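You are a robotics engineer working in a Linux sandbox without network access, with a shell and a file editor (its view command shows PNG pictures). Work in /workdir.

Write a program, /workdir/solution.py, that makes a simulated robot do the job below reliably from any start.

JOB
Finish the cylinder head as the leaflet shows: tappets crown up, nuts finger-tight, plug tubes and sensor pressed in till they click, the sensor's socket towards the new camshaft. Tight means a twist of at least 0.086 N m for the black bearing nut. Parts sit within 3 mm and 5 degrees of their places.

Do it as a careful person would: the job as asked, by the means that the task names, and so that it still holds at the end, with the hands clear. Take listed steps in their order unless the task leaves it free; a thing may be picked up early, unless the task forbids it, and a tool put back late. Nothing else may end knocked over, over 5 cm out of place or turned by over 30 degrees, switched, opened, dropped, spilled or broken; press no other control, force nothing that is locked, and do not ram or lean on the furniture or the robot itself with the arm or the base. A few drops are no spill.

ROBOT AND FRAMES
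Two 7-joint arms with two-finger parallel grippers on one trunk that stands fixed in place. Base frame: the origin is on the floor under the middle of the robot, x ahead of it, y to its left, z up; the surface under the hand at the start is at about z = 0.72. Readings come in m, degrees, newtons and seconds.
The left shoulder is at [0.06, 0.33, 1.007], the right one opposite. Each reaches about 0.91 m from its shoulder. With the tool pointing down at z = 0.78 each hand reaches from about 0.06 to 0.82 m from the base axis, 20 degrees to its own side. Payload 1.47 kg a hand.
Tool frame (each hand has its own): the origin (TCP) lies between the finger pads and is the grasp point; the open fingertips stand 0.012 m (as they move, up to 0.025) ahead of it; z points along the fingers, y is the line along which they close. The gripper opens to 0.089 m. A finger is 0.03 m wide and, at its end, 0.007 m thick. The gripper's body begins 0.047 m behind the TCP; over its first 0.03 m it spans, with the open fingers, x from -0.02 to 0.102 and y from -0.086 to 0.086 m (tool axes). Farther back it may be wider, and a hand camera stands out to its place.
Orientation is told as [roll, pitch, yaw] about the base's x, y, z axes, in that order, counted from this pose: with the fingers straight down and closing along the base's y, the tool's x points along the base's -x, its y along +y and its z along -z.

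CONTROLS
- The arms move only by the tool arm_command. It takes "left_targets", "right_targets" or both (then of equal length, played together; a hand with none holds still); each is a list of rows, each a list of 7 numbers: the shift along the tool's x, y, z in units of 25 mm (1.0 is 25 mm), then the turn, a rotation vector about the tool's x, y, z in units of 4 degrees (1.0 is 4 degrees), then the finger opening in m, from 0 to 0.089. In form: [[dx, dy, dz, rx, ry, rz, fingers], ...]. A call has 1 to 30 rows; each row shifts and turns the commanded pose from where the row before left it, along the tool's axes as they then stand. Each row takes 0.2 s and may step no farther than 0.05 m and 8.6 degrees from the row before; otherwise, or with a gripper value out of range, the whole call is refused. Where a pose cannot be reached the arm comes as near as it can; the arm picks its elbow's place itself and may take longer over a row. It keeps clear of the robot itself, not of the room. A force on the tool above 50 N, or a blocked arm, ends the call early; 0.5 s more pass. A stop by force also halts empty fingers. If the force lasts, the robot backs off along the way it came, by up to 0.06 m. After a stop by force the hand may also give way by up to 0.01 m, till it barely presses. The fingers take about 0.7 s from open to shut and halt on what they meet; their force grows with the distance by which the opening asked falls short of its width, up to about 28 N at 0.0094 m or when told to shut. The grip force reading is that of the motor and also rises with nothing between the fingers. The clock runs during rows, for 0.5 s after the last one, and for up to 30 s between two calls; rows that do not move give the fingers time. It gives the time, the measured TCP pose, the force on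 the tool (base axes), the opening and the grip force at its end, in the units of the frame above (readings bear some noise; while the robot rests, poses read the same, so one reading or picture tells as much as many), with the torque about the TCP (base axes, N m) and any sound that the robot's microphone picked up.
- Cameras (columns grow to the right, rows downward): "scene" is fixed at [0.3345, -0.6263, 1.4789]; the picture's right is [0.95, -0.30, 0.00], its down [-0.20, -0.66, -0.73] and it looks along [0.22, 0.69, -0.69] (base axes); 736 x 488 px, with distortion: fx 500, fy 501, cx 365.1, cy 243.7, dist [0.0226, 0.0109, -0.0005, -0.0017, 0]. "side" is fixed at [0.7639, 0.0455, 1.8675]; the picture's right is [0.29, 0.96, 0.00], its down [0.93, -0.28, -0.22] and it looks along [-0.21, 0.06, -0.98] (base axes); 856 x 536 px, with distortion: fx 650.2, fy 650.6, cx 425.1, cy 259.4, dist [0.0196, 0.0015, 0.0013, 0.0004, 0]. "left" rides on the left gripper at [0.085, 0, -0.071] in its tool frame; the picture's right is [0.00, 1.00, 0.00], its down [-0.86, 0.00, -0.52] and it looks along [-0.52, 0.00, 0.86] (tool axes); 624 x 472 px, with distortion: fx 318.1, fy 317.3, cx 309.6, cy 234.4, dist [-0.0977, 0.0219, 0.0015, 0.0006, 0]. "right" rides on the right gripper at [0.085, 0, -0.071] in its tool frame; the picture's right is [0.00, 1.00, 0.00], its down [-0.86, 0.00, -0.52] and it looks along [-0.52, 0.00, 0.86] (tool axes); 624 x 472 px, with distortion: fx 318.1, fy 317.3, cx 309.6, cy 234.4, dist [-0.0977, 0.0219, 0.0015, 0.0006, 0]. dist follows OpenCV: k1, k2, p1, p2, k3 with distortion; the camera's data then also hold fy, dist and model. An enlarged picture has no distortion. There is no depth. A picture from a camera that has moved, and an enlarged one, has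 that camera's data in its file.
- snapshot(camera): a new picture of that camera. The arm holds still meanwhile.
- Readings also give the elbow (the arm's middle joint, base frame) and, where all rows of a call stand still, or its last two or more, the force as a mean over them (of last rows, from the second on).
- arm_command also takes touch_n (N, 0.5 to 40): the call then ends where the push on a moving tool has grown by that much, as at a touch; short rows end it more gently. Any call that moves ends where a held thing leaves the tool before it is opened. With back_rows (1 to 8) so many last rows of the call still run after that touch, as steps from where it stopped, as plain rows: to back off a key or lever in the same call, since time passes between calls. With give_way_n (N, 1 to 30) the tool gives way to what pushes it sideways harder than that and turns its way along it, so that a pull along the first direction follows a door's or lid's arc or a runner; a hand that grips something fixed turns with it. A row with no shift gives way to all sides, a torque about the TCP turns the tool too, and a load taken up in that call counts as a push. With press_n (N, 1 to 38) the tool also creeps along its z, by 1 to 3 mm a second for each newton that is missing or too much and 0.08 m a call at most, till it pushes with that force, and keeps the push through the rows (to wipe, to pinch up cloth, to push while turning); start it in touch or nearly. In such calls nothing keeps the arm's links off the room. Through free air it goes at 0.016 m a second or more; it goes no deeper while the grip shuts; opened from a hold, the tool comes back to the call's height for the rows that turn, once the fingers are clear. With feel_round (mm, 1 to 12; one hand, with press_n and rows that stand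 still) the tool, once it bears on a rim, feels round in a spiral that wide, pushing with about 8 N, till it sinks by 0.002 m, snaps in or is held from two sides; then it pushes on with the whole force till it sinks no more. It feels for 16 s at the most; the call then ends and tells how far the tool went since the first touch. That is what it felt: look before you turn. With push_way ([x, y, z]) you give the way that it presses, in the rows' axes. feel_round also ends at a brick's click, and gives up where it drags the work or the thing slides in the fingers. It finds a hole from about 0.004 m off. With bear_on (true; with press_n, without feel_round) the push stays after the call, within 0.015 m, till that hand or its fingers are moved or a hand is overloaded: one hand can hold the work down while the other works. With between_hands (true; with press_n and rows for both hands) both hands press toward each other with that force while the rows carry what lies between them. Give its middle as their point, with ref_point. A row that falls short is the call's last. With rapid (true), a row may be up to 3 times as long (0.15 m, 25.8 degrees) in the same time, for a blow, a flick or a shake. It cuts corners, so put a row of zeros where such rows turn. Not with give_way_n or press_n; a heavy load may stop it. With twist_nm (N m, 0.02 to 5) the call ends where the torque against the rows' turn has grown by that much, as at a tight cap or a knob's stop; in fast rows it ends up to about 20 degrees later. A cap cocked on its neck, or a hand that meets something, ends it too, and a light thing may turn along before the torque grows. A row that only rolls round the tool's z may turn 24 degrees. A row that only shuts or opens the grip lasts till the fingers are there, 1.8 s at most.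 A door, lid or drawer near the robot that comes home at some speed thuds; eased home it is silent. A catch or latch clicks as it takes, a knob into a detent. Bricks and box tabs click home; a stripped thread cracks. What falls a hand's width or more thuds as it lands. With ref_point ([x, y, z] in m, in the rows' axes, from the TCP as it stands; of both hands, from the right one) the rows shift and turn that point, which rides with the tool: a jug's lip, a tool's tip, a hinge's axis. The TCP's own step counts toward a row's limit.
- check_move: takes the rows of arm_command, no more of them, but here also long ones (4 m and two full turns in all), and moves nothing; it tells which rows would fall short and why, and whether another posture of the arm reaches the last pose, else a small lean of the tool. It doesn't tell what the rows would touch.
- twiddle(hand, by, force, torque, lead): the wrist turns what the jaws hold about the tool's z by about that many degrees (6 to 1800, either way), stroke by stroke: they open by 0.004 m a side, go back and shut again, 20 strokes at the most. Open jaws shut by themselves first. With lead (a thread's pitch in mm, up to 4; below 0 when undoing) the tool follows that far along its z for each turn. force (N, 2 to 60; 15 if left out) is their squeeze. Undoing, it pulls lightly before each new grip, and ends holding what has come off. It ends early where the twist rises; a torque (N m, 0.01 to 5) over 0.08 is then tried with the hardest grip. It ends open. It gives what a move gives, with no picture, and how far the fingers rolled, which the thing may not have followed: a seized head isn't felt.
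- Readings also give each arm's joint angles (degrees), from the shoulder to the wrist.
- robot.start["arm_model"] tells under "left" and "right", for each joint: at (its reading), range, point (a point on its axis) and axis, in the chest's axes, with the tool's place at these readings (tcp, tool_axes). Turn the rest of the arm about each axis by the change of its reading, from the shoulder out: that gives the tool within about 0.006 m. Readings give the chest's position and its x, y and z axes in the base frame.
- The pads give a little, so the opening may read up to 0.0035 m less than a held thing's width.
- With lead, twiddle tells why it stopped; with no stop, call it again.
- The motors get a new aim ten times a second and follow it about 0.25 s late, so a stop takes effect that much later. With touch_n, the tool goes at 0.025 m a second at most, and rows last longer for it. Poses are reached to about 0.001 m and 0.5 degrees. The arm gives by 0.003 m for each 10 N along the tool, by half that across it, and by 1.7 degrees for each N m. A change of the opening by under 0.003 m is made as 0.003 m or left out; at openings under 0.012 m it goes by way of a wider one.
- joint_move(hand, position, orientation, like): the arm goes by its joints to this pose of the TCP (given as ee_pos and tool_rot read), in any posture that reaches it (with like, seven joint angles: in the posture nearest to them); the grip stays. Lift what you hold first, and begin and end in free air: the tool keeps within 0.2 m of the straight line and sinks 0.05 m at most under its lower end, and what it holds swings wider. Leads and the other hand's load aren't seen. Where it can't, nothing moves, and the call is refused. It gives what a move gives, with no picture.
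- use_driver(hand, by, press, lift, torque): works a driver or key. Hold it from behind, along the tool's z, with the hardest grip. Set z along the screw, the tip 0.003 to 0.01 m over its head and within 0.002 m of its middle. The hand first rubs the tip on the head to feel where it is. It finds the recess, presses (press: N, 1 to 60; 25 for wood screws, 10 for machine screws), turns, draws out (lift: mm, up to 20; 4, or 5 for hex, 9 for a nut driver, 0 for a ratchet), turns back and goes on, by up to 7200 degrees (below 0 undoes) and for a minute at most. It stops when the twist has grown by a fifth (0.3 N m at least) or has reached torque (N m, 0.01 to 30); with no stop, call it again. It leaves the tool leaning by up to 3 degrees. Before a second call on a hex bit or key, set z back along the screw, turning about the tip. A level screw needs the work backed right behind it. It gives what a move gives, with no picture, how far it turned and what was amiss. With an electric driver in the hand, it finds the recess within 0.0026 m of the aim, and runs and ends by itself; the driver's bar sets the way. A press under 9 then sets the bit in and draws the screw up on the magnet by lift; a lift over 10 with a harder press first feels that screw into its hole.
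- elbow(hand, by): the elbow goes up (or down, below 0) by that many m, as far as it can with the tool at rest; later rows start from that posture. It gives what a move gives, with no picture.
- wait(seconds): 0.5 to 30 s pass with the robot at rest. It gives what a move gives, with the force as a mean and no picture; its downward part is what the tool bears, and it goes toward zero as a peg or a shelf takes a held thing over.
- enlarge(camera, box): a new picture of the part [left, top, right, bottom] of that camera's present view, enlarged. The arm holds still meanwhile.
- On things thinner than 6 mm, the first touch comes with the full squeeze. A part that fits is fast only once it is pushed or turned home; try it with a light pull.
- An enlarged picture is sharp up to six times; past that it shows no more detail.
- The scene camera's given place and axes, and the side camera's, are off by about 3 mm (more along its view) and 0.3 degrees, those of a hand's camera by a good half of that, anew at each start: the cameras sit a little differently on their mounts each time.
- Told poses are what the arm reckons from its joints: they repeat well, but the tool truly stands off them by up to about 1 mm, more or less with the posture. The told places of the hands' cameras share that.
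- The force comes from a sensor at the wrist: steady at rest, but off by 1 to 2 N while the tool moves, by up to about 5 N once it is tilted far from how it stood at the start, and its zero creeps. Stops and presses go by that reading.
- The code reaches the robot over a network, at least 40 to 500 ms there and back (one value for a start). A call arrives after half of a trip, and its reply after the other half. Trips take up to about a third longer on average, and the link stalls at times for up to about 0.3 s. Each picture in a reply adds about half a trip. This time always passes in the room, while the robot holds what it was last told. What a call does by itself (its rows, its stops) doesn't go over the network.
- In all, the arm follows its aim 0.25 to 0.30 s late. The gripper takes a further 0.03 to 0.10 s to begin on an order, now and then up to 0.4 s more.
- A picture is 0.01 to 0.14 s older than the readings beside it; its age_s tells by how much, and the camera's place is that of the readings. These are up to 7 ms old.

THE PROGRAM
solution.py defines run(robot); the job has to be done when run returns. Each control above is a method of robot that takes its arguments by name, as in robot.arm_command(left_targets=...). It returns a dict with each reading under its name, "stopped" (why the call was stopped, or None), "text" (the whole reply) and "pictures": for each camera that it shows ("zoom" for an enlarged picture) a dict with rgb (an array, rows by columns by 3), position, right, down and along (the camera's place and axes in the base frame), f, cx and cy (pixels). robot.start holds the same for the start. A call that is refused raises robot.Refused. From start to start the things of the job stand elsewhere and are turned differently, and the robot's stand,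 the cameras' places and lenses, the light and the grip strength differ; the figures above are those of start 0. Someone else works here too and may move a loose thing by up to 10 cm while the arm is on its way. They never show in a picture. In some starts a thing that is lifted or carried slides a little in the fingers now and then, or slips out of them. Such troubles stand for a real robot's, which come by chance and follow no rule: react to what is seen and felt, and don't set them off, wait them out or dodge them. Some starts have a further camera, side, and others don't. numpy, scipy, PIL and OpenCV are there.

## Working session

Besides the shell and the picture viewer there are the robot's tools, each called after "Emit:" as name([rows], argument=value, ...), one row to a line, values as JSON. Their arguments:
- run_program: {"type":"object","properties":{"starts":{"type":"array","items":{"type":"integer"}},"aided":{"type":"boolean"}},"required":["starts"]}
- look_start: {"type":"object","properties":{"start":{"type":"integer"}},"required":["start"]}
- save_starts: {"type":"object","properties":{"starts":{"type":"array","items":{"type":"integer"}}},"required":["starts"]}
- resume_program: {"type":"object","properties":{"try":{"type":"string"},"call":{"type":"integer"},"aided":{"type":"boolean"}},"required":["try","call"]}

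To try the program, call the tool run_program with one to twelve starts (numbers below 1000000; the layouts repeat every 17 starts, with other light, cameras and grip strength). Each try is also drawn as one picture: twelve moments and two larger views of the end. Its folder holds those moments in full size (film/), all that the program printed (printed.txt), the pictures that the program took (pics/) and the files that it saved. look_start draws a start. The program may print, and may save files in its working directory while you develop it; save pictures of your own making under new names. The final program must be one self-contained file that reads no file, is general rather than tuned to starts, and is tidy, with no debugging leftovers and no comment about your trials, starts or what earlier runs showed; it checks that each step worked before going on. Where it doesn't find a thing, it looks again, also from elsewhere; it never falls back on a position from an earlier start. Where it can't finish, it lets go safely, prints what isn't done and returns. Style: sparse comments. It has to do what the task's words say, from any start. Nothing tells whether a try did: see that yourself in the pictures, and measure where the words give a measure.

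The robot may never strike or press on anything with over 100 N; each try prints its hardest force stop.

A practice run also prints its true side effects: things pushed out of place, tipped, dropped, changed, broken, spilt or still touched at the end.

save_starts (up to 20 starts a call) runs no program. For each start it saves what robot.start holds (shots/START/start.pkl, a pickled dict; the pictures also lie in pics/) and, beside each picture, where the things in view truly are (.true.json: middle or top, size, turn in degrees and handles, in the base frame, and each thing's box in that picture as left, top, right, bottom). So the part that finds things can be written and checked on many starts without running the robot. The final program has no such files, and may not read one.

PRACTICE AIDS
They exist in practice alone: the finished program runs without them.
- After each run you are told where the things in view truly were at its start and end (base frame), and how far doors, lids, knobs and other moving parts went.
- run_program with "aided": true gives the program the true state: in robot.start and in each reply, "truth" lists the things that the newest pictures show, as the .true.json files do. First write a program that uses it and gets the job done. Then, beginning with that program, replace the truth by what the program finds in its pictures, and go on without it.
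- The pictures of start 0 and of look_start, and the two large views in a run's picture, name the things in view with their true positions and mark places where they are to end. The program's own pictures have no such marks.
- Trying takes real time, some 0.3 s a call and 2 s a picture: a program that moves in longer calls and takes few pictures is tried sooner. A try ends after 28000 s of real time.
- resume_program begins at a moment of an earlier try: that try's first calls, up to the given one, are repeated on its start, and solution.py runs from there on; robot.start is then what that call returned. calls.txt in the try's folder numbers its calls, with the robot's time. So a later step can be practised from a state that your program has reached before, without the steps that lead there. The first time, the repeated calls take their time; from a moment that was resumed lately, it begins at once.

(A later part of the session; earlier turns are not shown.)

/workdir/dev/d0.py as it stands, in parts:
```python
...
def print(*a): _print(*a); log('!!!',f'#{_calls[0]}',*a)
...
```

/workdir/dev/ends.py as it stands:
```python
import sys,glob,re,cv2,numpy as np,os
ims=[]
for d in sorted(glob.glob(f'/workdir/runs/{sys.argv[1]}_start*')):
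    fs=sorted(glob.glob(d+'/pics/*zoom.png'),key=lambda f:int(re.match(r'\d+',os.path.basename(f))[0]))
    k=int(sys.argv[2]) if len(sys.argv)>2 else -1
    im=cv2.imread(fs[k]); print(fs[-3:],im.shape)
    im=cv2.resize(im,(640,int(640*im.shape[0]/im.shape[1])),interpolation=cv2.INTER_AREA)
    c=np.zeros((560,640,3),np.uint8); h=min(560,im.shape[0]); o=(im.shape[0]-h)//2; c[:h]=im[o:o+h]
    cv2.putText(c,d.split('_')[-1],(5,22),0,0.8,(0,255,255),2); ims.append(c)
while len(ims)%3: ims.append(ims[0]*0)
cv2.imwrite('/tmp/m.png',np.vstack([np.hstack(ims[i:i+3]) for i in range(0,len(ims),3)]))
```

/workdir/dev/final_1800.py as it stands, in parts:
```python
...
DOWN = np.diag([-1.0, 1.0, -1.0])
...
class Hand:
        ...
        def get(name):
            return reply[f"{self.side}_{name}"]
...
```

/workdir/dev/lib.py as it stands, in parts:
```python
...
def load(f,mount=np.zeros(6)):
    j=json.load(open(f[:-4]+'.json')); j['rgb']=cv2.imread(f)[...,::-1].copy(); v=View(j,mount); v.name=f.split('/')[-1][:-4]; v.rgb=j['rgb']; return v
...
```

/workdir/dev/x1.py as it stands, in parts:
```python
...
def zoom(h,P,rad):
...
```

View /tmp/m.png

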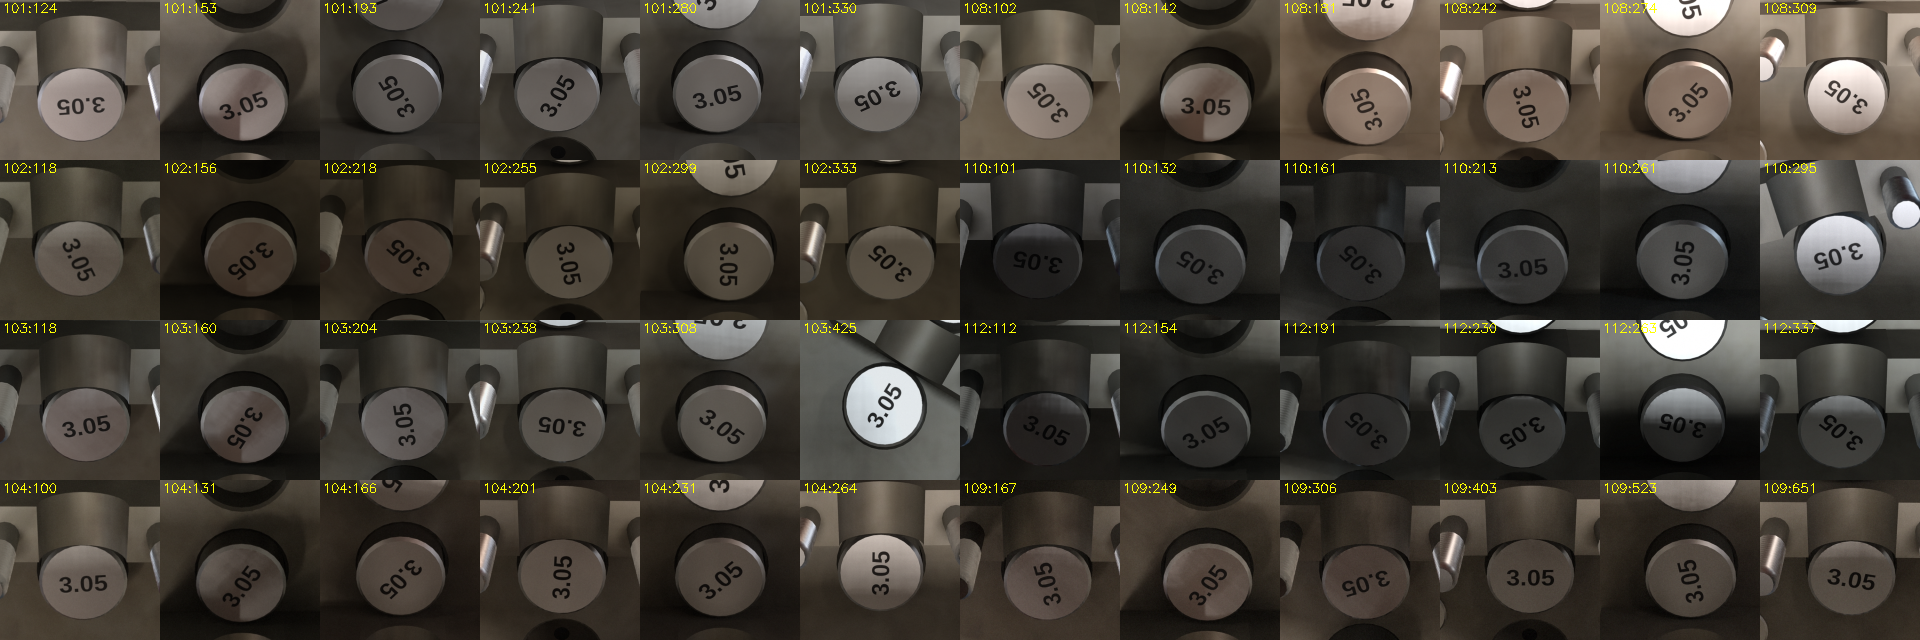

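```bash
cd /workdir && cat > solution.py <<'E'
import numpy as np
def run(robot):
    s = robot.start
    side = min(("left", "right"), key=lambda h: s[h + "_ee_pos"][2])
    print(side, s[side + "_ee_pos"], s[side + "_tool_rot"], s[side + "_gripper_width"], s["stopped"], s.get("fingers rolled"))
    def go(rz, f=0.0, n=1):
        r = robot.arm_command(**{side + "_targets": [[0, 0, 0, 0, 0, rz / 4, f]] * n})
        return r
    r = robot.wait(seconds=1)
    zero = r[side + "_moment"][2]
    r = go(0)
    r = robot.wait(seconds=1)
    print("shut", r[side + "_gripper_width"], round(r[side + "_moment"][2] - zero, 3))
    out = []
    for k in range(8):
        r = go(1.5); out.append((round(r[side + "_tool_rot"][2], 1), round(r[side + "_moment"][2] - zero, 3)))
    print("on", out)
    out = []
    for k in range(20):
        r = go(-3); out.append((round(r[side + "_tool_rot"][2], 1), round(r[side + "_moment"][2] - zero, 3)))
    print("off", out)
E
```

```text
(no output)
```

Emit:
resume_program(try="042_start106", call=713)

```text
start 106: the program ran to its end; ended at 1841 s after 31 calls; force stops 0; side effects: ch nut3 is still touched; picture: runs/044_start106/film.png
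truly, at the start (base frame, m): bucket tappet middle [0.737, 0.459, 0.732], turned 120.0 degrees; bucket tappet middle [0.38, 0.311, 0.732], turned 113.0 degrees; bucket tappet middle [0.645, 0.238, 0.732], turned -57.0 degrees; bucket tappet middle [0.51, 0.395, 0.732], turned 86.0 degrees; bucket tappet middle [0.267, 0.197, 0.732], turned -18.0 degrees; bucket tappet middle [0.368, 0.447, 0.732], turned -71.0 degrees; inlet camshaft middle [0.327, 0.111, 0.75], turned -90.0 degrees; bearing cap middle [0.661, -0.066, 0.73], turned -103.0 degrees; bearing cap middle [0.66, -0.136, 0.73], turned -23.0 degrees; bearing cap middle [0.484, -0.14, 0.73], turned 34.0 degrees; black bearing nut middle [0.4, -0.39, 0.725], turned -38.0 degrees; black bearing nut middle [0.56, -0.11, 0.725], turned 69.0 degrees; plug tube middle [0.504, 0.5, 0.733], turned 15.0 degrees; black bearing nut middle [0.39, -0.161, 0.725], turned -57.0 degrees; black bearing nut middle [0.369, -0.246, 0.725], turned -126.0 degrees; plug tube middle [0.514, 0.325, 0.733], turned -116.0 degrees
truly, at the end (base frame, m): bucket tappet middle [0.448, 0.203, 0.788], turned 105.0 degrees; bucket tappet middle [0.448, 0.075, 0.788], turned 167.0 degrees; bucket tappet middle [0.448, 0.039, 0.788], turned 60.0 degrees; bucket tappet middle [0.448, 0.121, 0.788], turned -130.0 degrees; bucket tappet middle [0.448, -0.007, 0.788], turned 101.0 degrees; bucket tappet middle [0.448, 0.157, 0.788], turned -87.0 degrees; inlet camshaft middle [0.448, 0.111, 0.815], turned -90.0 degrees; bearing cap middle [0.448, 0.18, 0.826], turned -90.0 degrees; bearing cap middle [0.448, 0.098, 0.826], turned 90.0 degrees; bearing cap middle [0.448, 0.017, 0.826], turned 90.0 degrees; black bearing nut middle [0.4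, -0.39, 0.725], turned -38.0 degrees; black bearing nut middle [0.469, 0.016, 0.841], turned -165.0 degrees; plug tube middle [0.504, 0.5, 0.733], turned 15.0 degrees; black bearing nut middle [0.427, 0.098, 0.841], turned 77.0 degrees; plug tube middle [0.514, 0.325, 0.733], turned -116.0 degrees; black bearing nut middle [0.427, 0.016, 0.841], turned 15.0 degrees
left [0.469, 0.0985, 0.8636] [0.1, 0.3, 91.2] 0.0212 the twist at the wrist rose to the torque asked for 1.0
shut 0.0132 -0.03
on [(90.0, 0.12), (88.7, 0.2), (87.3, 0.23), (85.8, 0.27), (84.4, 0.28), (82.9, 0.19), (81.2, 0.24), (80.0, 0.24)]
off [(82.5, 0.12), (85.5, 0.11), (87.9, -0.17), (90.8, -0.17), (93.7, -0.17), (97.1, -0.09), (100.4, -0.09), (103.2, -0.08), (106.3, -0.07), (109.0, -0.05), (112.2, -0.03), (115.2, -0.01), (118.5, -0.01), (121.1, -0.01), (124.2, -0.01), (127.3, -0.01), (130.0, -0.01), (133.3, -0.01), (136.2, 0.0), (139.4, -0.01)]
```

```bash
cd /workdir && cp dev/final_1800.py solution.py && cmp solution.py runs/043_start112/solution.py && echo restored
```

```text
restored
```

Emit:
run_program(starts=[113,114,115,116,117])

```text
start 113: the program ran to its end; ended at 2639 s after 981 calls; force stops 0; side effects: none; picture: runs/045_start113/film.png
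truly, at the start (base frame, m): bucket tappet middle [0.515, 0.314, 0.732], turned -145.0 degrees; bucket tappet middle [0.409, 0.245, 0.732], turned 64.0 degrees; bucket tappet middle [0.821, 0.278, 0.732], turned 31.0 degrees; bucket tappet middle [0.58, 0.307, 0.732], turned -53.0 degrees; bucket tappet middle [0.716, 0.435, 0.732], turned -112.0 degrees; bucket tappet middle [0.339, 0.36, 0.732], turned -65.0 degrees; inlet camshaft middle [0.377, 0.061, 0.75], turned -90.0 degrees; bearing cap middle [0.705, -0.152, 0.73], turned -70.0 degrees; bearing cap middle [0.347, -0.273, 0.73], turned -21.0 degrees; bearing cap middle [0.506, -0.288, 0.73], turned -72.0 degrees; black bearing nut middle [0.565, -0.238, 0.725], turned -103.0 degrees; black bearing nut middle [0.437, -0.254, 0.725], turned 144.0 degrees; plug tube middle [0.482, 0.436, 0.733], turned 98.0 degrees; black bearing nut middle [0.461, -0.181, 0.725], turned 41.0 degrees; black bearing nut middle [0.654, -0.284, 0.725], turned 71.0 degrees; plug tube middle [0.643, 0.308, 0.733], turned -72.0 degrees
truly, at the end (base frame, m): bucket tappet middle [0.498, -0.011, 0.788], turned 47.0 degrees; bucket tappet middle [0.498, -0.057, 0.788], turned 106.0 degrees; bucket tappet middle [0.498, 0.153, 0.788], turned -94.0 degrees; bucket tappet middle [0.498, 0.025, 0.788], turned 10.0 degrees; bucket tappet middle [0.498, 0.07, 0.788], turned -113.0 degrees; bucket tappet middle [0.498, 0.107, 0.788], turned -162.0 degrees; inlet camshaft middle [0.498, 0.061, 0.815], turned -90.0 degrees; bearing cap middle [0.498, -0.034, 0.826], turned -90.0 degrees; bearing cap middle [0.498, 0.13, 0.826], turned -90.0 degrees; bearing cap middle [0.498, 0.049, 0.826], turned 90.0 degrees; black bearing nut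 middle [0.477, 0.048, 0.841], turned 15.0 degrees; black bearing nut middle [0.519, 0.048, 0.841], turned -46.0 degrees; plug tube middle [0.565, -0.034, 0.808], turned 89.0 degrees; black bearing nut middle [0.477, -0.034, 0.841], turned -164.0 degrees; black bearing nut middle [0.477, 0.13, 0.841], turned -107.0 degrees; plug tube middle [0.565, 0.048, 0.808], turned 73.0 degrees

start 114: the program ran to its end; ended at 3019 s after 1099 calls; force stops 1, the hardest at 50 N; side effects: none; picture: runs/045_start114/film.png
truly, at the start (base frame, m): bucket tappet middle [0.705, 0.201, 0.732], turned 161.0 degrees; bucket tappet middle [0.626, 0.479, 0.732], turned 59.0 degrees; bucket tappet middle [0.759, 0.26, 0.732], turned -180.0 degrees; bucket tappet middle [0.621, 0.392, 0.732], turned 35.0 degrees; bucket tappet middle [0.674, 0.14, 0.732], turned -117.0 degrees; bucket tappet middle [0.303, 0.355, 0.732], turned -10.0 degrees; inlet camshaft middle [0.327, 0.111, 0.75], turned -90.0 degrees; bearing cap middle [0.608, -0.125, 0.73], turned 63.0 degrees; bearing cap middle [0.392, -0.104, 0.73], turned -61.0 degrees; bearing cap middle [0.699, 0.042, 0.73], turned 45.0 degrees; black bearing nut middle [0.586, -0.285, 0.725], turned 62.0 degrees; black bearing nut middle [0.381, 0.164, 0.725], turned 174.0 degrees; plug tube middle [0.544, 0.375, 0.733], turned 105.0 degrees; black bearing nut middle [0.385, -0.348, 0.725], turned 5.0 degrees; black bearing nut middle [0.381, -0.186, 0.725], turned 141.0 degrees; plug tube middle [0.485, 0.473, 0.733], turned 104.0 degrees
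truly, at the end (base frame, m): bucket tappet middle [0.448, 0.039, 0.788], turned 8.0 degrees; bucket tappet middle [0.448, 0.157, 0.788], turned 47.0 degrees; bucket tappet middle [0.448, 0.121, 0.788], turned 60.0 degrees; bucket tappet middle [0.448, 0.075, 0.788], turned -144.0 degrees; bucket tappet middle [0.448, -0.007, 0.788], turned 77.0 degrees; bucket tappet middle [0.448, 0.203, 0.788], turned -172.0 degrees; inlet camshaft middle [0.448, 0.111, 0.815], turned -90.0 degrees; bearing cap middle [0.448, 0.016, 0.826], turned 90.0 degrees; bearing cap middle [0.448, 0.18, 0.826], turned -90.0 degrees; bearing cap middle [0.448, 0.099, 0.826], turned 90.0 degrees; black bearing nut middle [0.469, 0.098, 0.841], turned -106.0 degrees; black bearing nut middle [0.469, 0.18, 0.841], turned -43.0 degrees; plug tube middle [0.515, 0.016, 0.808], turned 12.0 degrees; black bearing nut middle [0.427, 0.18, 0.841], turned 136.0 degrees; black bearing nut middle [0.427, 0.016, 0.841], turned -44.0 degrees; plug tube middle [0.515, 0.098, 0.808], turned -29.0 degrees
Trying again: a bearing cap slipped out of the fingers.
Trying again: a nut slipped out of the fingers.
Trying again: the fingers met something at the nut.

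start 115: the program ran to its end; ended at 2736 s after 1039 calls; force stops 0; side effects: none; picture: runs/045_start115/film.png
truly, at the start (base frame, m): bucket tappet middle [0.546, 0.366, 0.732], turned -134.0 degrees; bucket tappet middle [0.477, 0.311, 0.732], turned -134.0 degrees; bucket tappet middle [0.631, 0.446, 0.732], turned -34.0 degrees; bucket tappet middle [0.56, 0.439, 0.732], turned -40.0 degrees; bucket tappet middle [0.44, 0.228, 0.732], turned 24.0 degrees; bucket tappet middle [0.397, 0.451, 0.732], turned -113.0 degrees; inlet camshaft middle [0.327, 0.182, 0.749], turned -91.0 degrees; bearing cap middle [0.643, -0.154, 0.73], turned -9.0 degrees; bearing cap middle [0.617, -0.299, 0.73], turned -167.0 degrees; bearing cap middle [0.36, -0.317, 0.73], turned -69.0 degrees; black bearing nut middle [0.436, -0.287, 0.725], turned 70.0 degrees; black bearing nut middle [0.392, -0.38, 0.725], turned -139.0 degrees; plug tube middle [0.41, 0.351, 0.733], turned -78.0 degrees; black bearing nut middle [0.426, -0.495, 0.725], turned 23.0 degrees; black bearing nut middle [0.44, -0.331, 0.725], turned 6.0 degrees; plug tube middle [0.723, 0.189, 0.733], turned 4.0 degrees
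truly, at the end (base frame, m): bucket tappet middle [0.448, 0.021, 0.788], turned -146.0 degrees; bucket tappet middle [0.448, -0.061, 0.788], turned -130.0 degrees; bucket tappet middle [0.448, 0.103, 0.788], turned -37.0 degrees; bucket tappet middle [0.448, -0.025, 0.788], turned -52.0 degrees; bucket tappet middle [0.448, -0.107, 0.788], turned 145.0 degrees; bucket tappet middle [0.448, 0.056, 0.788], turned -138.0 degrees; inlet camshaft middle [0.448, 0.011, 0.815], turned -90.0 degrees; bearing cap middle [0.448, -0.084, 0.826], turned 90.0 degrees; bearing cap middle [0.448, -0.002, 0.826], turned -90.0 degrees; bearing cap middle [0.448, 0.079, 0.826], turned -90.0 degrees; black bearing nut middle [0.469, -0.084, 0.841], turned -104.0 degrees; black bearing nut middle [0.469, -0.002, 0.841], turned 15.0 degrees; plug tube middle [0.515, -0.002, 0.808], turned -28.0 degrees; black bearing nut middle [0.427, 0.08, 0.841], turned -104.0 degrees; black bearing nut middle [0.427, -0.002, 0.841], turned -164.0 degrees; plug tube middle [0.515, -0.084, 0.808], turned 178.0 degrees
Trying again: a tappet slipped out of the fingers.
Trying again: the fingers did not close well on the tappet.
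Trying again: a plug tube slipped out of the fingers.

start 116: the program ran to its end; ended at 2687 s after 1070 calls; force stops 0; side effects: none; picture: runs/045_start116/film.png
truly, at the start (base frame, m): bucket tappet middle [0.666, 0.118, 0.732], turned -134.0 degrees; bucket tappet middle [0.515, 0.359, 0.732], turned 18.0 degrees; bucket tappet middle [0.731, 0.1, 0.732], turned 99.0 degrees; bucket tappet middle [0.403, 0.352, 0.732], turned 169.0 degrees; bucket tappet middle [0.404, 0.288, 0.732], turned 74.0 degrees; bucket tappet middle [0.317, 0.342, 0.732], turned -21.0 degrees; inlet camshaft middle [0.327, 0.061, 0.75], turned -90.0 degrees; bearing cap middle [0.61, -0.349, 0.73], turned -84.0 degrees; bearing cap middle [0.635, 0.005, 0.73], turned -20.0 degrees; bearing cap middle [0.402, -0.231, 0.73], turned -9.0 degrees; black bearing nut middle [0.326, -0.299, 0.725], turned -127.0 degrees; black bearing nut middle [0.537, -0.167, 0.725], turned -96.0 degrees; plug tube middle [0.563, 0.292, 0.733], turned -13.0 degrees; black bearing nut middle [0.382, 0.004, 0.725], turned -89.0 degrees; black bearing nut middle [0.625, -0.16, 0.725], turned 170.0 degrees; plug tube middle [0.492, 0.445, 0.733], turned -153.0 degrees
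truly, at the end (base frame, m): bucket tappet middle [0.448, -0.011, 0.788], turned 29.0 degrees; bucket tappet middle [0.448, 0.071, 0.788], turned -174.0 degrees; bucket tappet middle [0.448, 0.025, 0.788], turned -147.0 degrees; bucket tappet middle [0.448, 0.107, 0.788], turned -12.0 degrees; bucket tappet middle [0.448, -0.057, 0.788], turned -166.0 degrees; bucket tappet middle [0.448, 0.153, 0.788], turned -88.0 degrees; inlet camshaft middle [0.448, 0.061, 0.815], turned -90.0 degrees; bearing cap middle [0.448, 0.049, 0.826], turned -90.0 degrees; bearing cap middle [0.448, 0.129, 0.826], turned -90.0 degrees; bearing cap middle [0.448, -0.034, 0.826], turned 90.0 degrees; black bearing nut middle [0.469, 0.048, 0.841], turned 74.0 degrees; black bearing nut middle [0.427, -0.034, 0.841], turned 76.0 degrees; plug tube middle [0.515, -0.034, 0.808], turned 165.0 degrees; black bearing nut middle [0.469, 0.13, 0.841], turned 77.0 degrees; black bearing nut middle [0.469, -0.034, 0.841], turned -42.0 degrees; plug tube middle [0.515, 0.048, 0.808], turned 105.0 degrees
Trying again: a tappet slipped out of the fingers.
Trying again: the fingers did not close well on the tappet.
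Trying again: a nut slipped out of the fingers.
Trying again: the plug tube is not where it was.

start 117: the program ran to its end; ended at 2491 s after 933 calls; force stops 1, the hardest at 50 N; side effects: none; picture: runs/045_start117/film.png
truly, at the start (base frame, m): bucket tappet middle [0.399, 0.366, 0.732], turned -170.0 degrees; bucket tappet middle [0.694, -0.046, 0.732], turned 43.0 degrees; bucket tappet middle [0.795, 0.103, 0.732], turned 36.0 degrees; bucket tappet middle [0.637, 0.078, 0.732], turned -169.0 degrees; bucket tappet middle [0.349, 0.166, 0.732], turned -150.0 degrees; bucket tappet middle [0.622, 0.208, 0.732], turned 5.0 degrees; inlet camshaft middle [0.327, -0.089, 0.75], turned -90.0 degrees; bearing cap middle [0.672, -0.144, 0.73], turned -159.0 degrees; bearing cap middle [0.682, -0.281, 0.73], turned -180.0 degrees; bearing cap middle [0.428, -0.466, 0.73], turned -95.0 degrees; black bearing nut middle [0.32, -0.279, 0.725], turned 165.0 degrees; black bearing nut middle [0.389, -0.063, 0.725], turned 50.0 degrees; plug tube middle [0.294, 0.157, 0.733], turned 83.0 degrees; black bearing nut middle [0.316, -0.458, 0.725], turned -123.0 degrees; black bearing nut middle [0.538, -0.303, 0.725], turned 76.0 degrees; plug tube middle [0.48, 0.195, 0.733], turned 63.0 degrees
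truly, at the end (base frame, m): bucket tappet middle [0.448, -0.043, 0.788], turned -176.0 degrees; bucket tappet middle [0.448, -0.207, 0.788], turned 97.0 degrees; bucket tappet middle [0.448, 0.003, 0.788], turned -14.0 degrees; bucket tappet middle [0.448, -0.161, 0.788], turned -67.0 degrees; bucket tappet middle [0.448, -0.125, 0.788], turned -31.0 degrees; bucket tappet middle [0.448, -0.08, 0.788], turned 23.0 degrees; inlet camshaft middle [0.448, -0.089, 0.815], turned -90.0 degrees; bearing cap middle [0.448, -0.183, 0.826], turned -90.0 degrees; bearing cap middle [0.448, -0.019, 0.826], turned -90.0 degrees; bearing cap middle [0.448, -0.102, 0.826], turned 90.0 degrees; black bearing nut middle [0.427, -0.102, 0.841], turned -44.0 degrees; black bearing nut middle [0.469, -0.02, 0.841], turned -167.0 degrees; plug tube middle [0.515, -0.02, 0.808], turned 121.0 degrees; black bearing nut middle [0.427, -0.02, 0.841], turned 75.0 degrees; black bearing nut middle [0.427, -0.184, 0.841], turned -105.0 degrees; plug tube middle [0.515, -0.102, 0.808], turned 16.0 degrees
Trying again: the fingers met something at the nut.
```

```bash
cd /workdir; rm -f /tmp/m.png; python3 dev/ends.py 045 >/dev/null; cp /tmp/m.png /tmp/ends.png; MORE="HEADS.update({113:(.565,.048),114:(.515,.098),115:(.515,-.002),116:(.515,.048),117:(.515,-.102)})" python3 dev/crowns.py 113 114 115 116 117; for s in 114 117; do echo $s; grep -i -n "force\|stop" runs/045_start$s/calls.txt | head -3; cat runs/045_start$s/printed.txt; done; tail -3 runs/045_start117/calls.txt
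```

```text
114
Trying again: a bearing cap slipped out of the fingers.
Trying again: a nut slipped out of the fingers.
Trying again: the fingers met something at the nut.
117
Trying again: the fingers met something at the nut.
931 2480.1 s enlarge
932 2488.8 s joint_move
933 2490.5 s joint_move
```

View /tmp/ends.png

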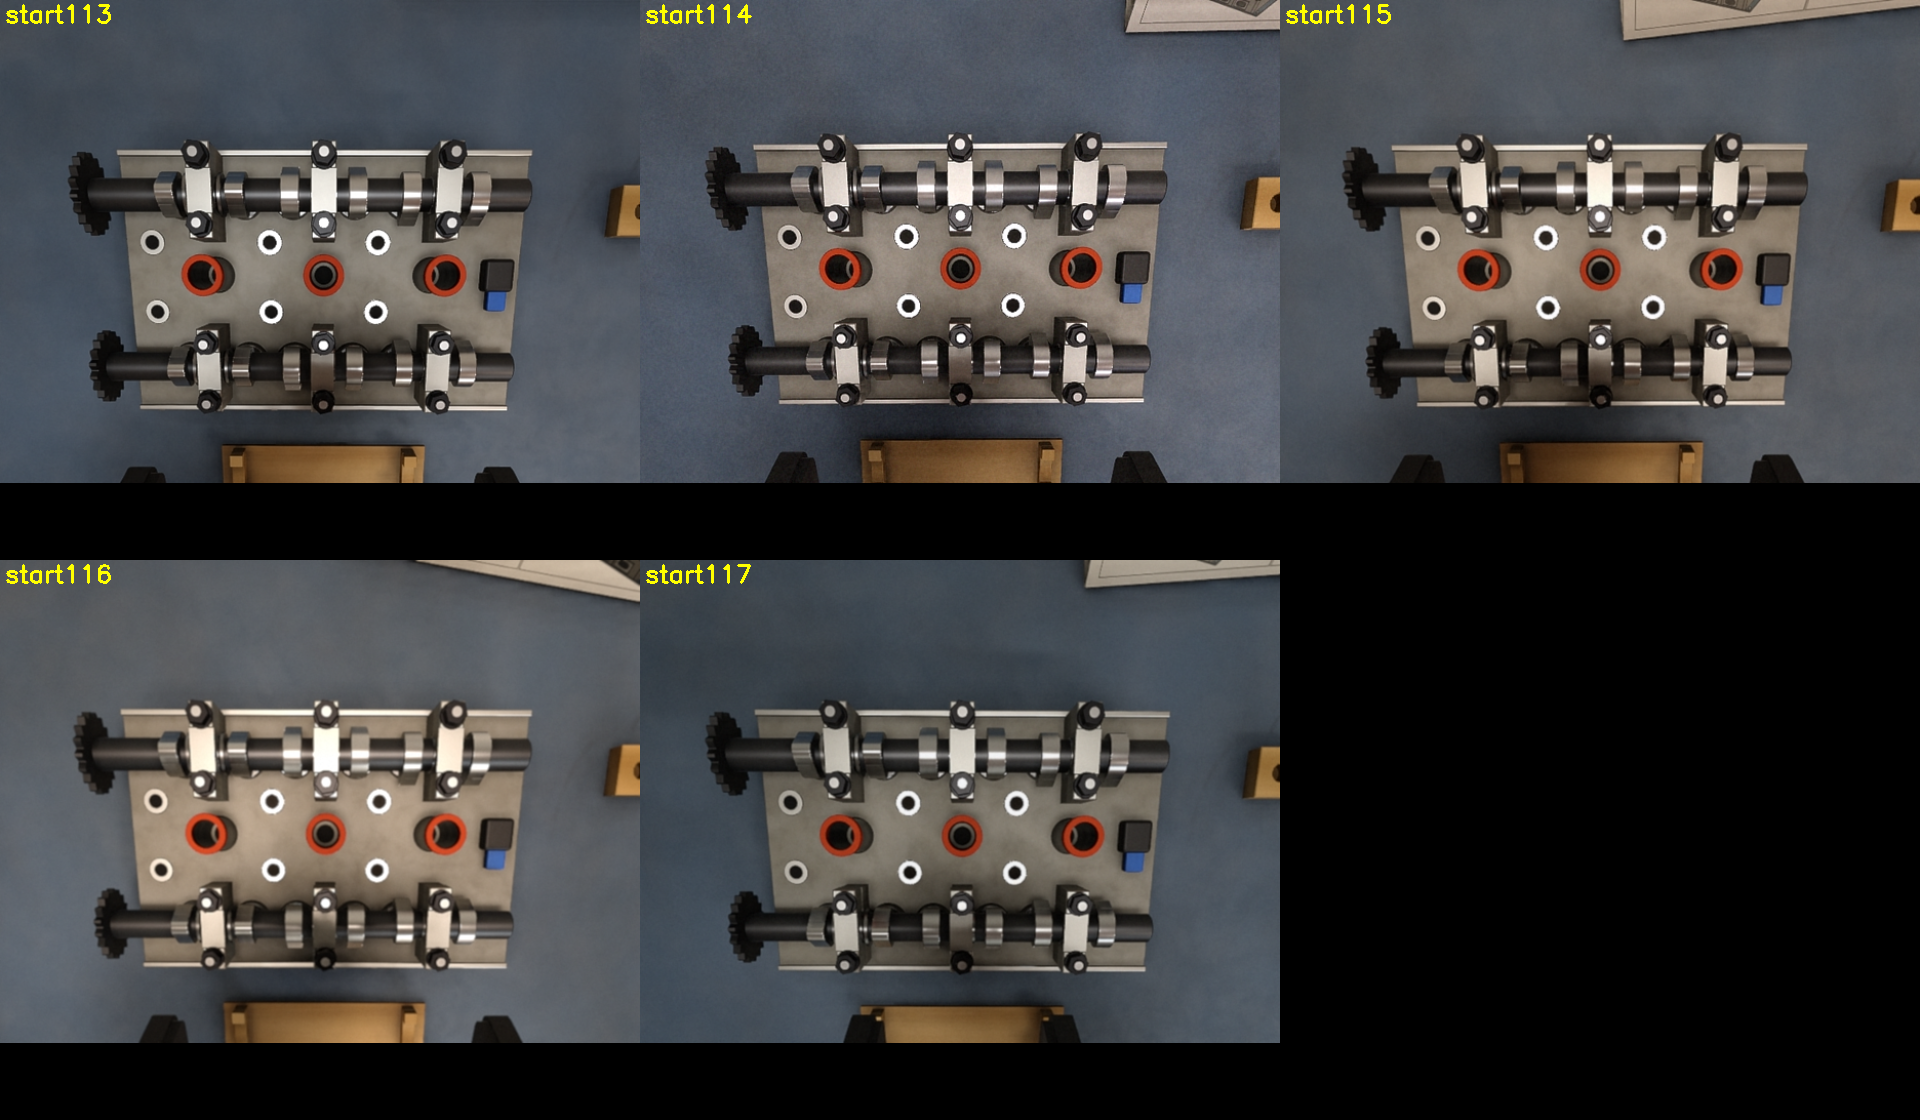

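View /tmp/m.png

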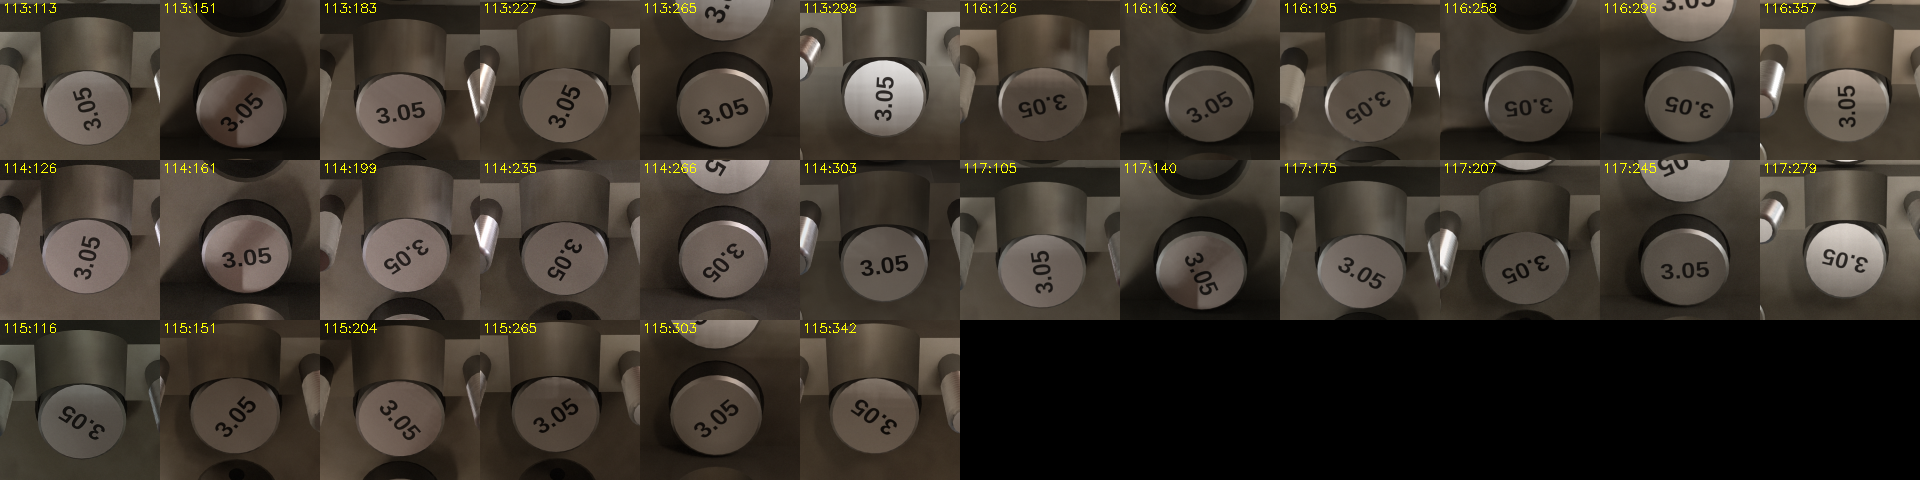

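```bash
cd /workdir && cat > dev/a.py <<'E'
import sys,glob,re,json,os,numpy as np
for run,(nx,ny) in (('045_start117',(.389,-.063)),('045_start114',(.381,.164)),('045_start116',(.382,.004))):
    d='/workdir/runs/'+run
    fs=sorted(glob.glob(d+'/pics/*zoom.png'),key=lambda f:int(re.match(r'\d+',os.path.basename(f))[0]))
    P=np.array([nx,ny,.725]); out=[]
    for k,f in enumerate(fs):
        j=json.load(open(f[:-4]+'.json')); g=lambda k:np.array(j[k]); v=P-g('position'); z=v@g('along')
        if z<=0: continue
        u,w=j['cx']+j['f']*(v@g('right'))/z, j['cy']+j['f']*(v@g('down'))/z
        if abs(u-312)<80 and abs(w-236)<80 and z<0.3: out.append((os.path.basename(f)[:-9],k,g('position').round(3).tolist(),g('right').round(2).tolist()))
    print(run); [print('  ',o) for o in out]
E
python3 dev/a.py; cat src/50_planning.py | sed -n 1,135p
```

```text
045_start117
   ('356', 53, [0.445, 0.01, 0.967], [1.0, -0.0, 0.0])
   ('371', 55, [0.441, 0.01, 0.96], [1.0, -0.0, 0.05])
   ('711', 88, [0.299, -0.043, 0.893], [0.21, 0.98, 0.0])
   ('721', 89, [0.389, -0.064, 0.99], [0.87, -0.5, -0.0])
   ('723', 90, [0.39, -0.064, 0.945], [0.64, -0.77, 0.0])
   ('725', 91, [0.39, -0.204, 0.894], [-0.44, -0.69, -0.58])
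   ('727', 92, [0.389, 0.076, 0.894], [0.7, -0.54, 0.46])
   ('736', 93, [0.293, -0.101, 0.881], [-0.35, 0.94, 0.01])
045_start114
   ('825', 99, [0.293, 0.202, 0.882], [0.41, 0.91, -0.0])
   ('837', 100, [0.382, 0.162, 0.991], [-0.64, -0.77, -0.0])
   ('839', 101, [0.382, 0.162, 0.945], [-0.86, -0.5, 0.0])
   ('841', 102, [0.382, 0.303, 0.894], [-0.58, -0.63, 0.53])
   ('845', 103, [0.382, 0.021, 0.894], [-0.89, -0.35, -0.29])
   ('849', 104, [0.29, 0.121, 0.879], [-0.41, 0.91, -0.0])
045_start116
   ('445', 63, [0.326, 0.158, 0.903], [1.0, 0.0, -0.0])
   ('455', 64, [0.446, 0.159, 0.968], [1.0, 0.0, -0.0])
   ('470', 66, [0.448, 0.16, 0.961], [1.0, -0.0, -0.03])
   ('853', 104, [0.3, -0.009, 0.893], [-0.13, 0.99, 0.0])


# ---------------------------------------------------------------- choosing grasps

class Place:
    """Where a part is to be put; entry is how far it goes in there, drop how far above it may be let go."""

    def __init__(self, kind, pose, entry=0.0, drop=0.0, path=None):
        self.kind, self.pose, self.entry, self.drop, self.path, self.thing = kind, pose, entry, drop, path, None
        self.in_block = kind is SENSOR and not entry and pose.R[2, 2] > 0.999
        self.hover = max(entry + 0.02, BENCH + 0.145 - pose.p[2]) if entry else 0.04

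    def holds(self, pose, proud=0.0):
        axes = [1] if self.kind is CAMSHAFT else [2] if self.kind.period < 180 else [0, 2]
        off = pose.p - self.pose.p
        return norm(off - np.clip(off[2], 0, proud) * Z) < 0.003 and norm((pose.R - self.pose.R).T[axes]).max() < np.radians(4.5)


class Choice:
    """For each of the grasps of a thing: what it costs the hand at this pose, and the room that it leaves."""

    def __init__(self, cell, hand, thing, pose, ways, fitting=False, askew=False, drop=0.0):
        kind, bodies = thing.kind, cell.obstacles([thing], floor=False) + cell.parked_arm(cell.other(hand))
        turns = kind.seatings if fitting else Pose()[None] if askew else kind.alike
        tools = (pose @ turns)[:, None] @ ways.poses[None]
        if drop and pose.R[2, 2] > 0.99:  # a part that is let go a little tilted falls upright
            down, middle = tools.R[..., 2], Pose(pose @ kind.middle)
            ease = np.clip(np.degrees(np.arccos(np.clip(-down[..., 2], -1, 1))) - 35, 0, 2000 * drop)
            tools = middle @ Pose(R=rot(unit(np.cross(Z, down + 1e-9)), ease)) @ middle.inv @ tools
        lean, cant = np.degrees(np.arccos(np.clip(-tools.R[..., 2, 2], -1, 1))), np.degrees(np.abs(tools.R[..., 2, 1]))
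        costs = np.where((lean < (23 if fitting else 63)) & (cant < 23), (0.3 if fitting else 0.04) * lean + 0.2 * cant, np.inf)
        if fitting:
            costs += 4 * np.abs((cell.head.inv @ (tools.p + 0.085 * tools.R[..., 0]))[..., 1] - 0.04)
            costs += (kind is NUT) * 1000 * norm(ways.poses.p[:, :2]) + (kind is CAMSHAFT) * 3 * (turns.R[:, 2:, 2] < 0.9)
        rooms = np.zeros(costs.shape)
        for width in np.unique(ways.widths):
            balls, chosen = hand_balls(width + 0.004, width), np.isfinite(costs) & (ways.widths == width)
            heights = tools.R[chosen][:, 2] @ balls[:, :3].T - balls[:, 3] + tools.p[chosen][:, 2:] - BENCH
            tips = heights[:, :8].min(1)
            costs[chosen] += np.where((tips < 0.0018) | (heights.min(1) < 0.001), np.inf,
                                      (500 if drop else 300) * np.maximum(0, 0.004 + drop - tips))
            if (chosen := chosen & np.isfinite(costs)).any():
                rooms[chosen] = np.minimum(*[room_at(tools[chosen].moved(up * Z), balls, bodies, 0.008) for up in (0, 0.012)])
        costs += np.where(rooms < (-0.002 if askew else 0.0007), np.inf, (0.008 - rooms) ** 2 / 0.0035 ** 2)
        chosen = np.isfinite(costs)
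        if chosen.any():
            costs[chosen] += self.strain(hand.chain, tools[chosen], bodies)
        if fitting and kind in (SENSOR, NUT, TUBE) and not hand.stands_upright(pose.p):
            costs += np.inf
        if fitting and kind is NUT and (chosen := np.isfinite(costs)).any():
            turned = Pose(pose.p) @ Pose(R=rot(Z, -FIRST_TURN)) @ Pose(-pose.p) @ tools[chosen]
            before, after = [hand.chain.solve(poses)[0][:, 6] for poses in (tools[chosen], turned)]
            costs[chosen] += np.where(np.abs(after - before) < np.pi, self.strain(hand.chain, turned, bodies), np.inf)
        costs += cell.doubt * (cell.dice.random() + cell.dice.random(costs.shape))
        best = costs.argmin(0), np.arange(costs.shape[1])
        self.hand, self.pose, self.ways = hand, pose, ways
        self.costs, self.rooms, self.turns = costs[best], rooms[best], pose.inv @ tools[best] @ ways.poses.inv

    @staticmethod
    def strain(chain, tools, bodies):
        """What it costs the arm to work at these poses; like ones are solved only once."""
        stretch = np.maximum(0.66, norm(tools.p - 0.3 * tools.R[..., 2] - chain.shoulder))
        keys = np.round(np.c_[tools.p / 0.03, 20 * tools.R.reshape(-1, 9), stretch / 0.003]).astype(int)
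        _, first, back = np.unique(keys, axis=0, return_index=True, return_inverse=True)
        q, slack = chain.solve(tools[first])
        slack = np.minimum(slack, chain.solve(tools[first].moved(0.05 * Z), q)[1])
        roll = np.abs(np.degrees(q[:, 6]))
        barred = (slack < 1) | (roll > 167) | (clearance(chain.balls(q), bodies) < 0.02)
        return np.where(barred, np.inf, 0.25 * np.maximum(0, 15 - slack) + 0.02 * np.maximum(0, roll - 100))[back.ravel()]

    def opening(self, k):
        return min(WIDE, self.ways.widths[k] + 2 * np.clip(self.rooms[k] / 2 + 0.002, 0.0025, 0.006))

    def rule_out(self, k):
        poses = self.ways.poses
        self.costs[(angle_between(poses.R, poses.R[k]) < 10) & (norm(poses.p - poses.p[k]) < 0.012)] = np.inf


class Move:
    """One hand takes a thing by one grasp and puts it in a place."""

    def __init__(self, thing, place, begin, end):
        costs = begin.costs + end.costs + begin.ways.costs
        self.thing, self.place, self.begin, self.end, self.k = thing, place, begin, end, costs.argmin()
        self.hand, self.cost = begin.hand, costs[self.k] + 6 * (place.drop > 0) + 5 * norm(end.pose.p - begin.pose.p)
        self.makeshift = begin.ways is not thing.kind.grasps
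        self.drags = place.path is not None

    def prepare(self, cell):
        """Works out the details. False, and the grasp is ruled out, if the arm cannot come and go."""
        k, thing, hand = self.k, self.thing, copy.copy(self.hand)
        self.grasp, self.width = self.begin.ways.poses[k], self.begin.ways.widths[k]
        self.pick_turn, self.place_turn = self.begin.turns[k], self.end.turns[k]
        self.pick_opening, self.place_opening = self.begin.opening(k), self.end.opening(k)
        bodies = cell.obstacles([thing]) + cell.parked_arm(cell.other(self.hand))
        hand.aim, hand.grip = cell.parking(self.hand), self.grasp
        hand.q = hand.chain.solve(hand.aim[None])[0][0]
        for choice, hover in ((self.begin, 0.04), (self.end, self.place.hover)):
            tool = choice.pose @ choice.turns[k] @ self.grasp
            hand.held, hand.opening, hand.width = None, choice.opening(k), self.width
            way = tool.moved(np.linspace(0.015, hover + 0.02, 8)[:, None] * Z)
            q, slack = hand.chain.solve(way)
            free = slack.min() > -4 and slack[0] > 1 and clearance(hand.balls(way, q), bodies).min() > min(0, choice.rooms[k])
            hand.held = None if self.drags else thing
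            if not free or plan_route(hand, tool.moved(hover * Z), bodies) is None:
                choice.rule_out(k)
                return False
        return True


def stopovers(cell, thing):
    """Places on the way, for a change of grip or of hand."""
    kind, bodies = thing.kind, cell.obstacles([thing], floor=False)
    xs, ys = np.meshgrid(np.arange(NEAR_EDGE + 0.06, 0.15, 0.02), np.arange(-0.5, 0.5, 0.02))
    spots = cell.head @ np.c_[xs.ravel(), ys.ravel(), np.zeros(xs.size)] * [1, 1, 0]
    for bump in cell.bumps:
        spots = spots[norm((spots - bump)[:, :2]) > 0.07]
    far = np.array([norm((spots - hand.chain.shoulder)[:, :2]) for hand in cell.hands])
    wishes = [far.max(0), np.abs(far.min(0) - 0.45) + 0.3 * norm((spots - thing.middle)[:, :2])]
    places = [Place(kind, Pose(block.pose @ (0.02 * Z), rot(Z, yaw)))
              for block in cell.loose(BLOCK) for yaw in range(0, 360, 45) if kind is SENSOR]
    as_it_lies = [Pose(thing.pose.p * Z, thing.pose.R)] if kind is CAMSHAFT and thing.pose.p[2] < BENCH + 0.023 else []
    for lie in kind.rests + as_it_lies:
        upright = abs(lie.R[2, 2]) > 0.99 and kind is not CAMSHAFT
        for yaw in range(0, (kind.period or 1) if upright else 360, 45):
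            pose = Pose(R=rot(Z, yaw)) @ lie
            poses = pose.moved(spots - (pose @ kind.middle) * [1, 1, 0])
            balls = placed(kind.balls, poses)
            room = clearance(balls, bodies, 0.075)
            room[(cell.head.inv @ balls[..., :3])[..., 0].min(1) < NEAR_EDGE + 0.045] = 0
            for wish in wishes:
                costs = wish - 3 * room + 9 * (room < 0.02) + 2 * np.maximum(0, 0.34 - spots[:, 0])
                for _ in range(1 + upright):
                    k = costs.argmin()
                    places += [Place(kind, poses[k], drop=drop) for drop in sorted({0, kind.drop}) if room[k] >= 0.02]
```

```bash
cd /workdir && rm -f /tmp/m.png && python3 - <<'E'
import cv2,numpy as np
def im(r,n): 
    a=cv2.imread(f'/workdir/runs/{r}/pics/{n}_zoom.png'); a=cv2.resize(a,(400,302),interpolation=cv2.INTER_AREA); cv2.putText(a,f'{r[-3:]}:{n}',(3,16),0,.55,(0,255,255),2); return a
cv2.imwrite('/tmp/m.png',np.vstack([np.hstack([im('045_start117',n) for n in (711,721,723,736)]),np.hstack([im('045_start114',n) for n in (825,837,839,849)])]))
E
for r in 045_start117:711 045_start114:825; do d=${r%:*}; n=${r#*:}; k=$(ls runs/$d/pics/*zoom.png | sed 's/.*\///;s/_.*//' | sort -n | grep -n "^$n$" | cut -d: -f1); c=$(grep enlarge runs/$d/calls.txt | sed -n ${k}p | cut -d' ' -f1); echo $d; sed -n "$c,$((c+10))p" runs/$d/calls.txt | tr '\n' ';'; echo; done
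```

```text
045_start117
653 1791.0 s enlarge;654 1793.2 s arm_command;655 1796.0 s arm_command;656 1797.1 s arm_command;657 1798.8 s arm_command;658 1800.3 s arm_command;659 1802.4 s joint_move;660 1804.2 s joint_move;661 1806.0 s joint_move;662 1808.4 s joint_move;663 1808.5 s enlarge;
045_start114
764 2128.5 s enlarge;765 2130.3 s arm_command;766 2133.1 s arm_command;767 2134.4 s arm_command;768 2136.2 s arm_command;769 2138.2 s arm_command;770 2140.7 s joint_move;771 2143.2 s joint_move;772 2145.7 s joint_move;773 2148.1 s joint_move;774 2149.7 s joint_move;
```

View /tmp/m.png

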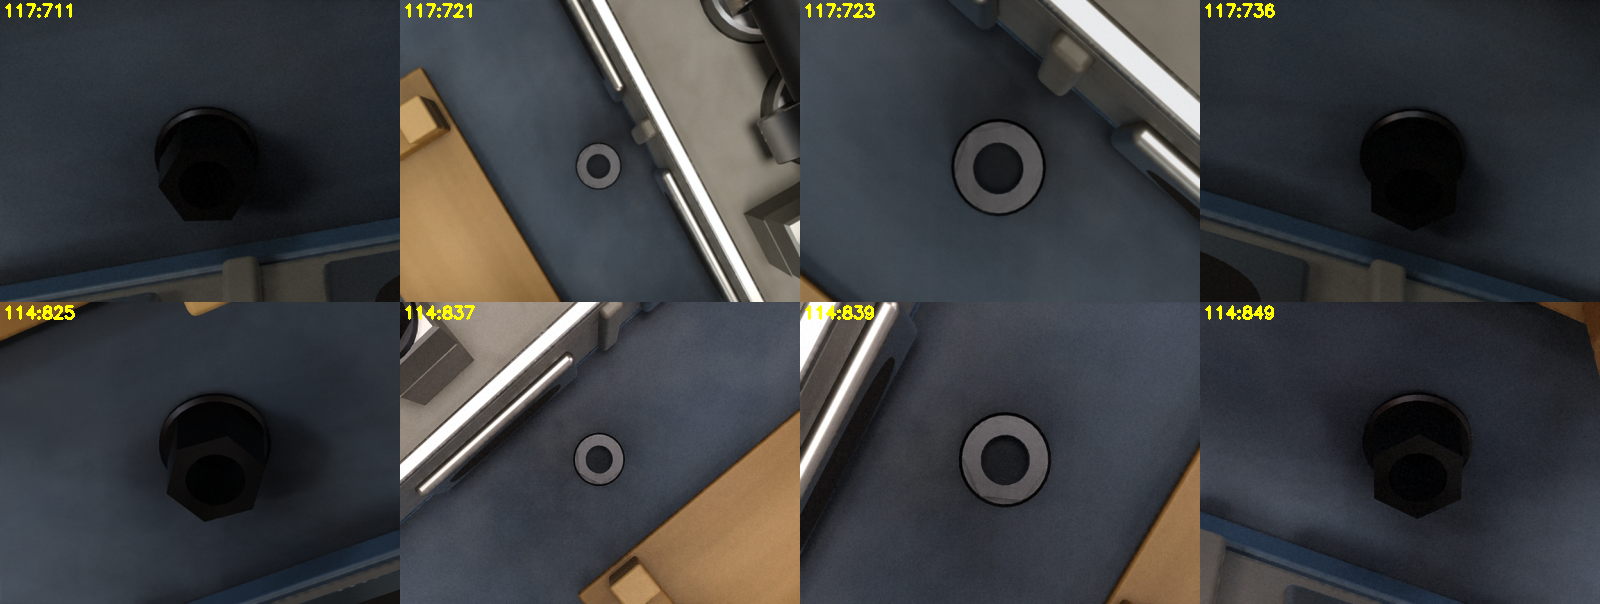

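```bash
cd /workdir && cat src/*.py > solution.py && cat >> solution.py <<'E'


def run(robot):
    s = robot.start
    print(s["text"][:420].replace("\n", " | "))
    side = min(("left", "right"), key=lambda h: s[h + "_ee_pos"][2])
    def show(r):
        print(side, r[side + "_ee_pos"], r[side + "_tool_rot"], "F", r[side + "_ft_force"], "M", r[side + "_moment"], r[side + "_gripper_width"], r["stopped"])
    show(s)
    R = Rotation.from_euler("xyz", s[side + "_tool_rot"], degrees=True).as_matrix() @ DOWN
    w = float(s[side + "_gripper_width"])
    def move(dz, n, **o):
        return robot.arm_command(**{side + "_targets": [[*(R.T @ (dz * Z) / 0.025).tolist(), 0, 0, 0, w]] * n}, **o)
    show(move(0.004, 5)); show(robot.wait(seconds=1))
    show(move(-0.0015, 30, touch_n=8)); show(robot.wait(seconds=1))
    robot.snapshot(camera="scene")
    show(move(0.01, 6))
E
```

```text
(no output)
```

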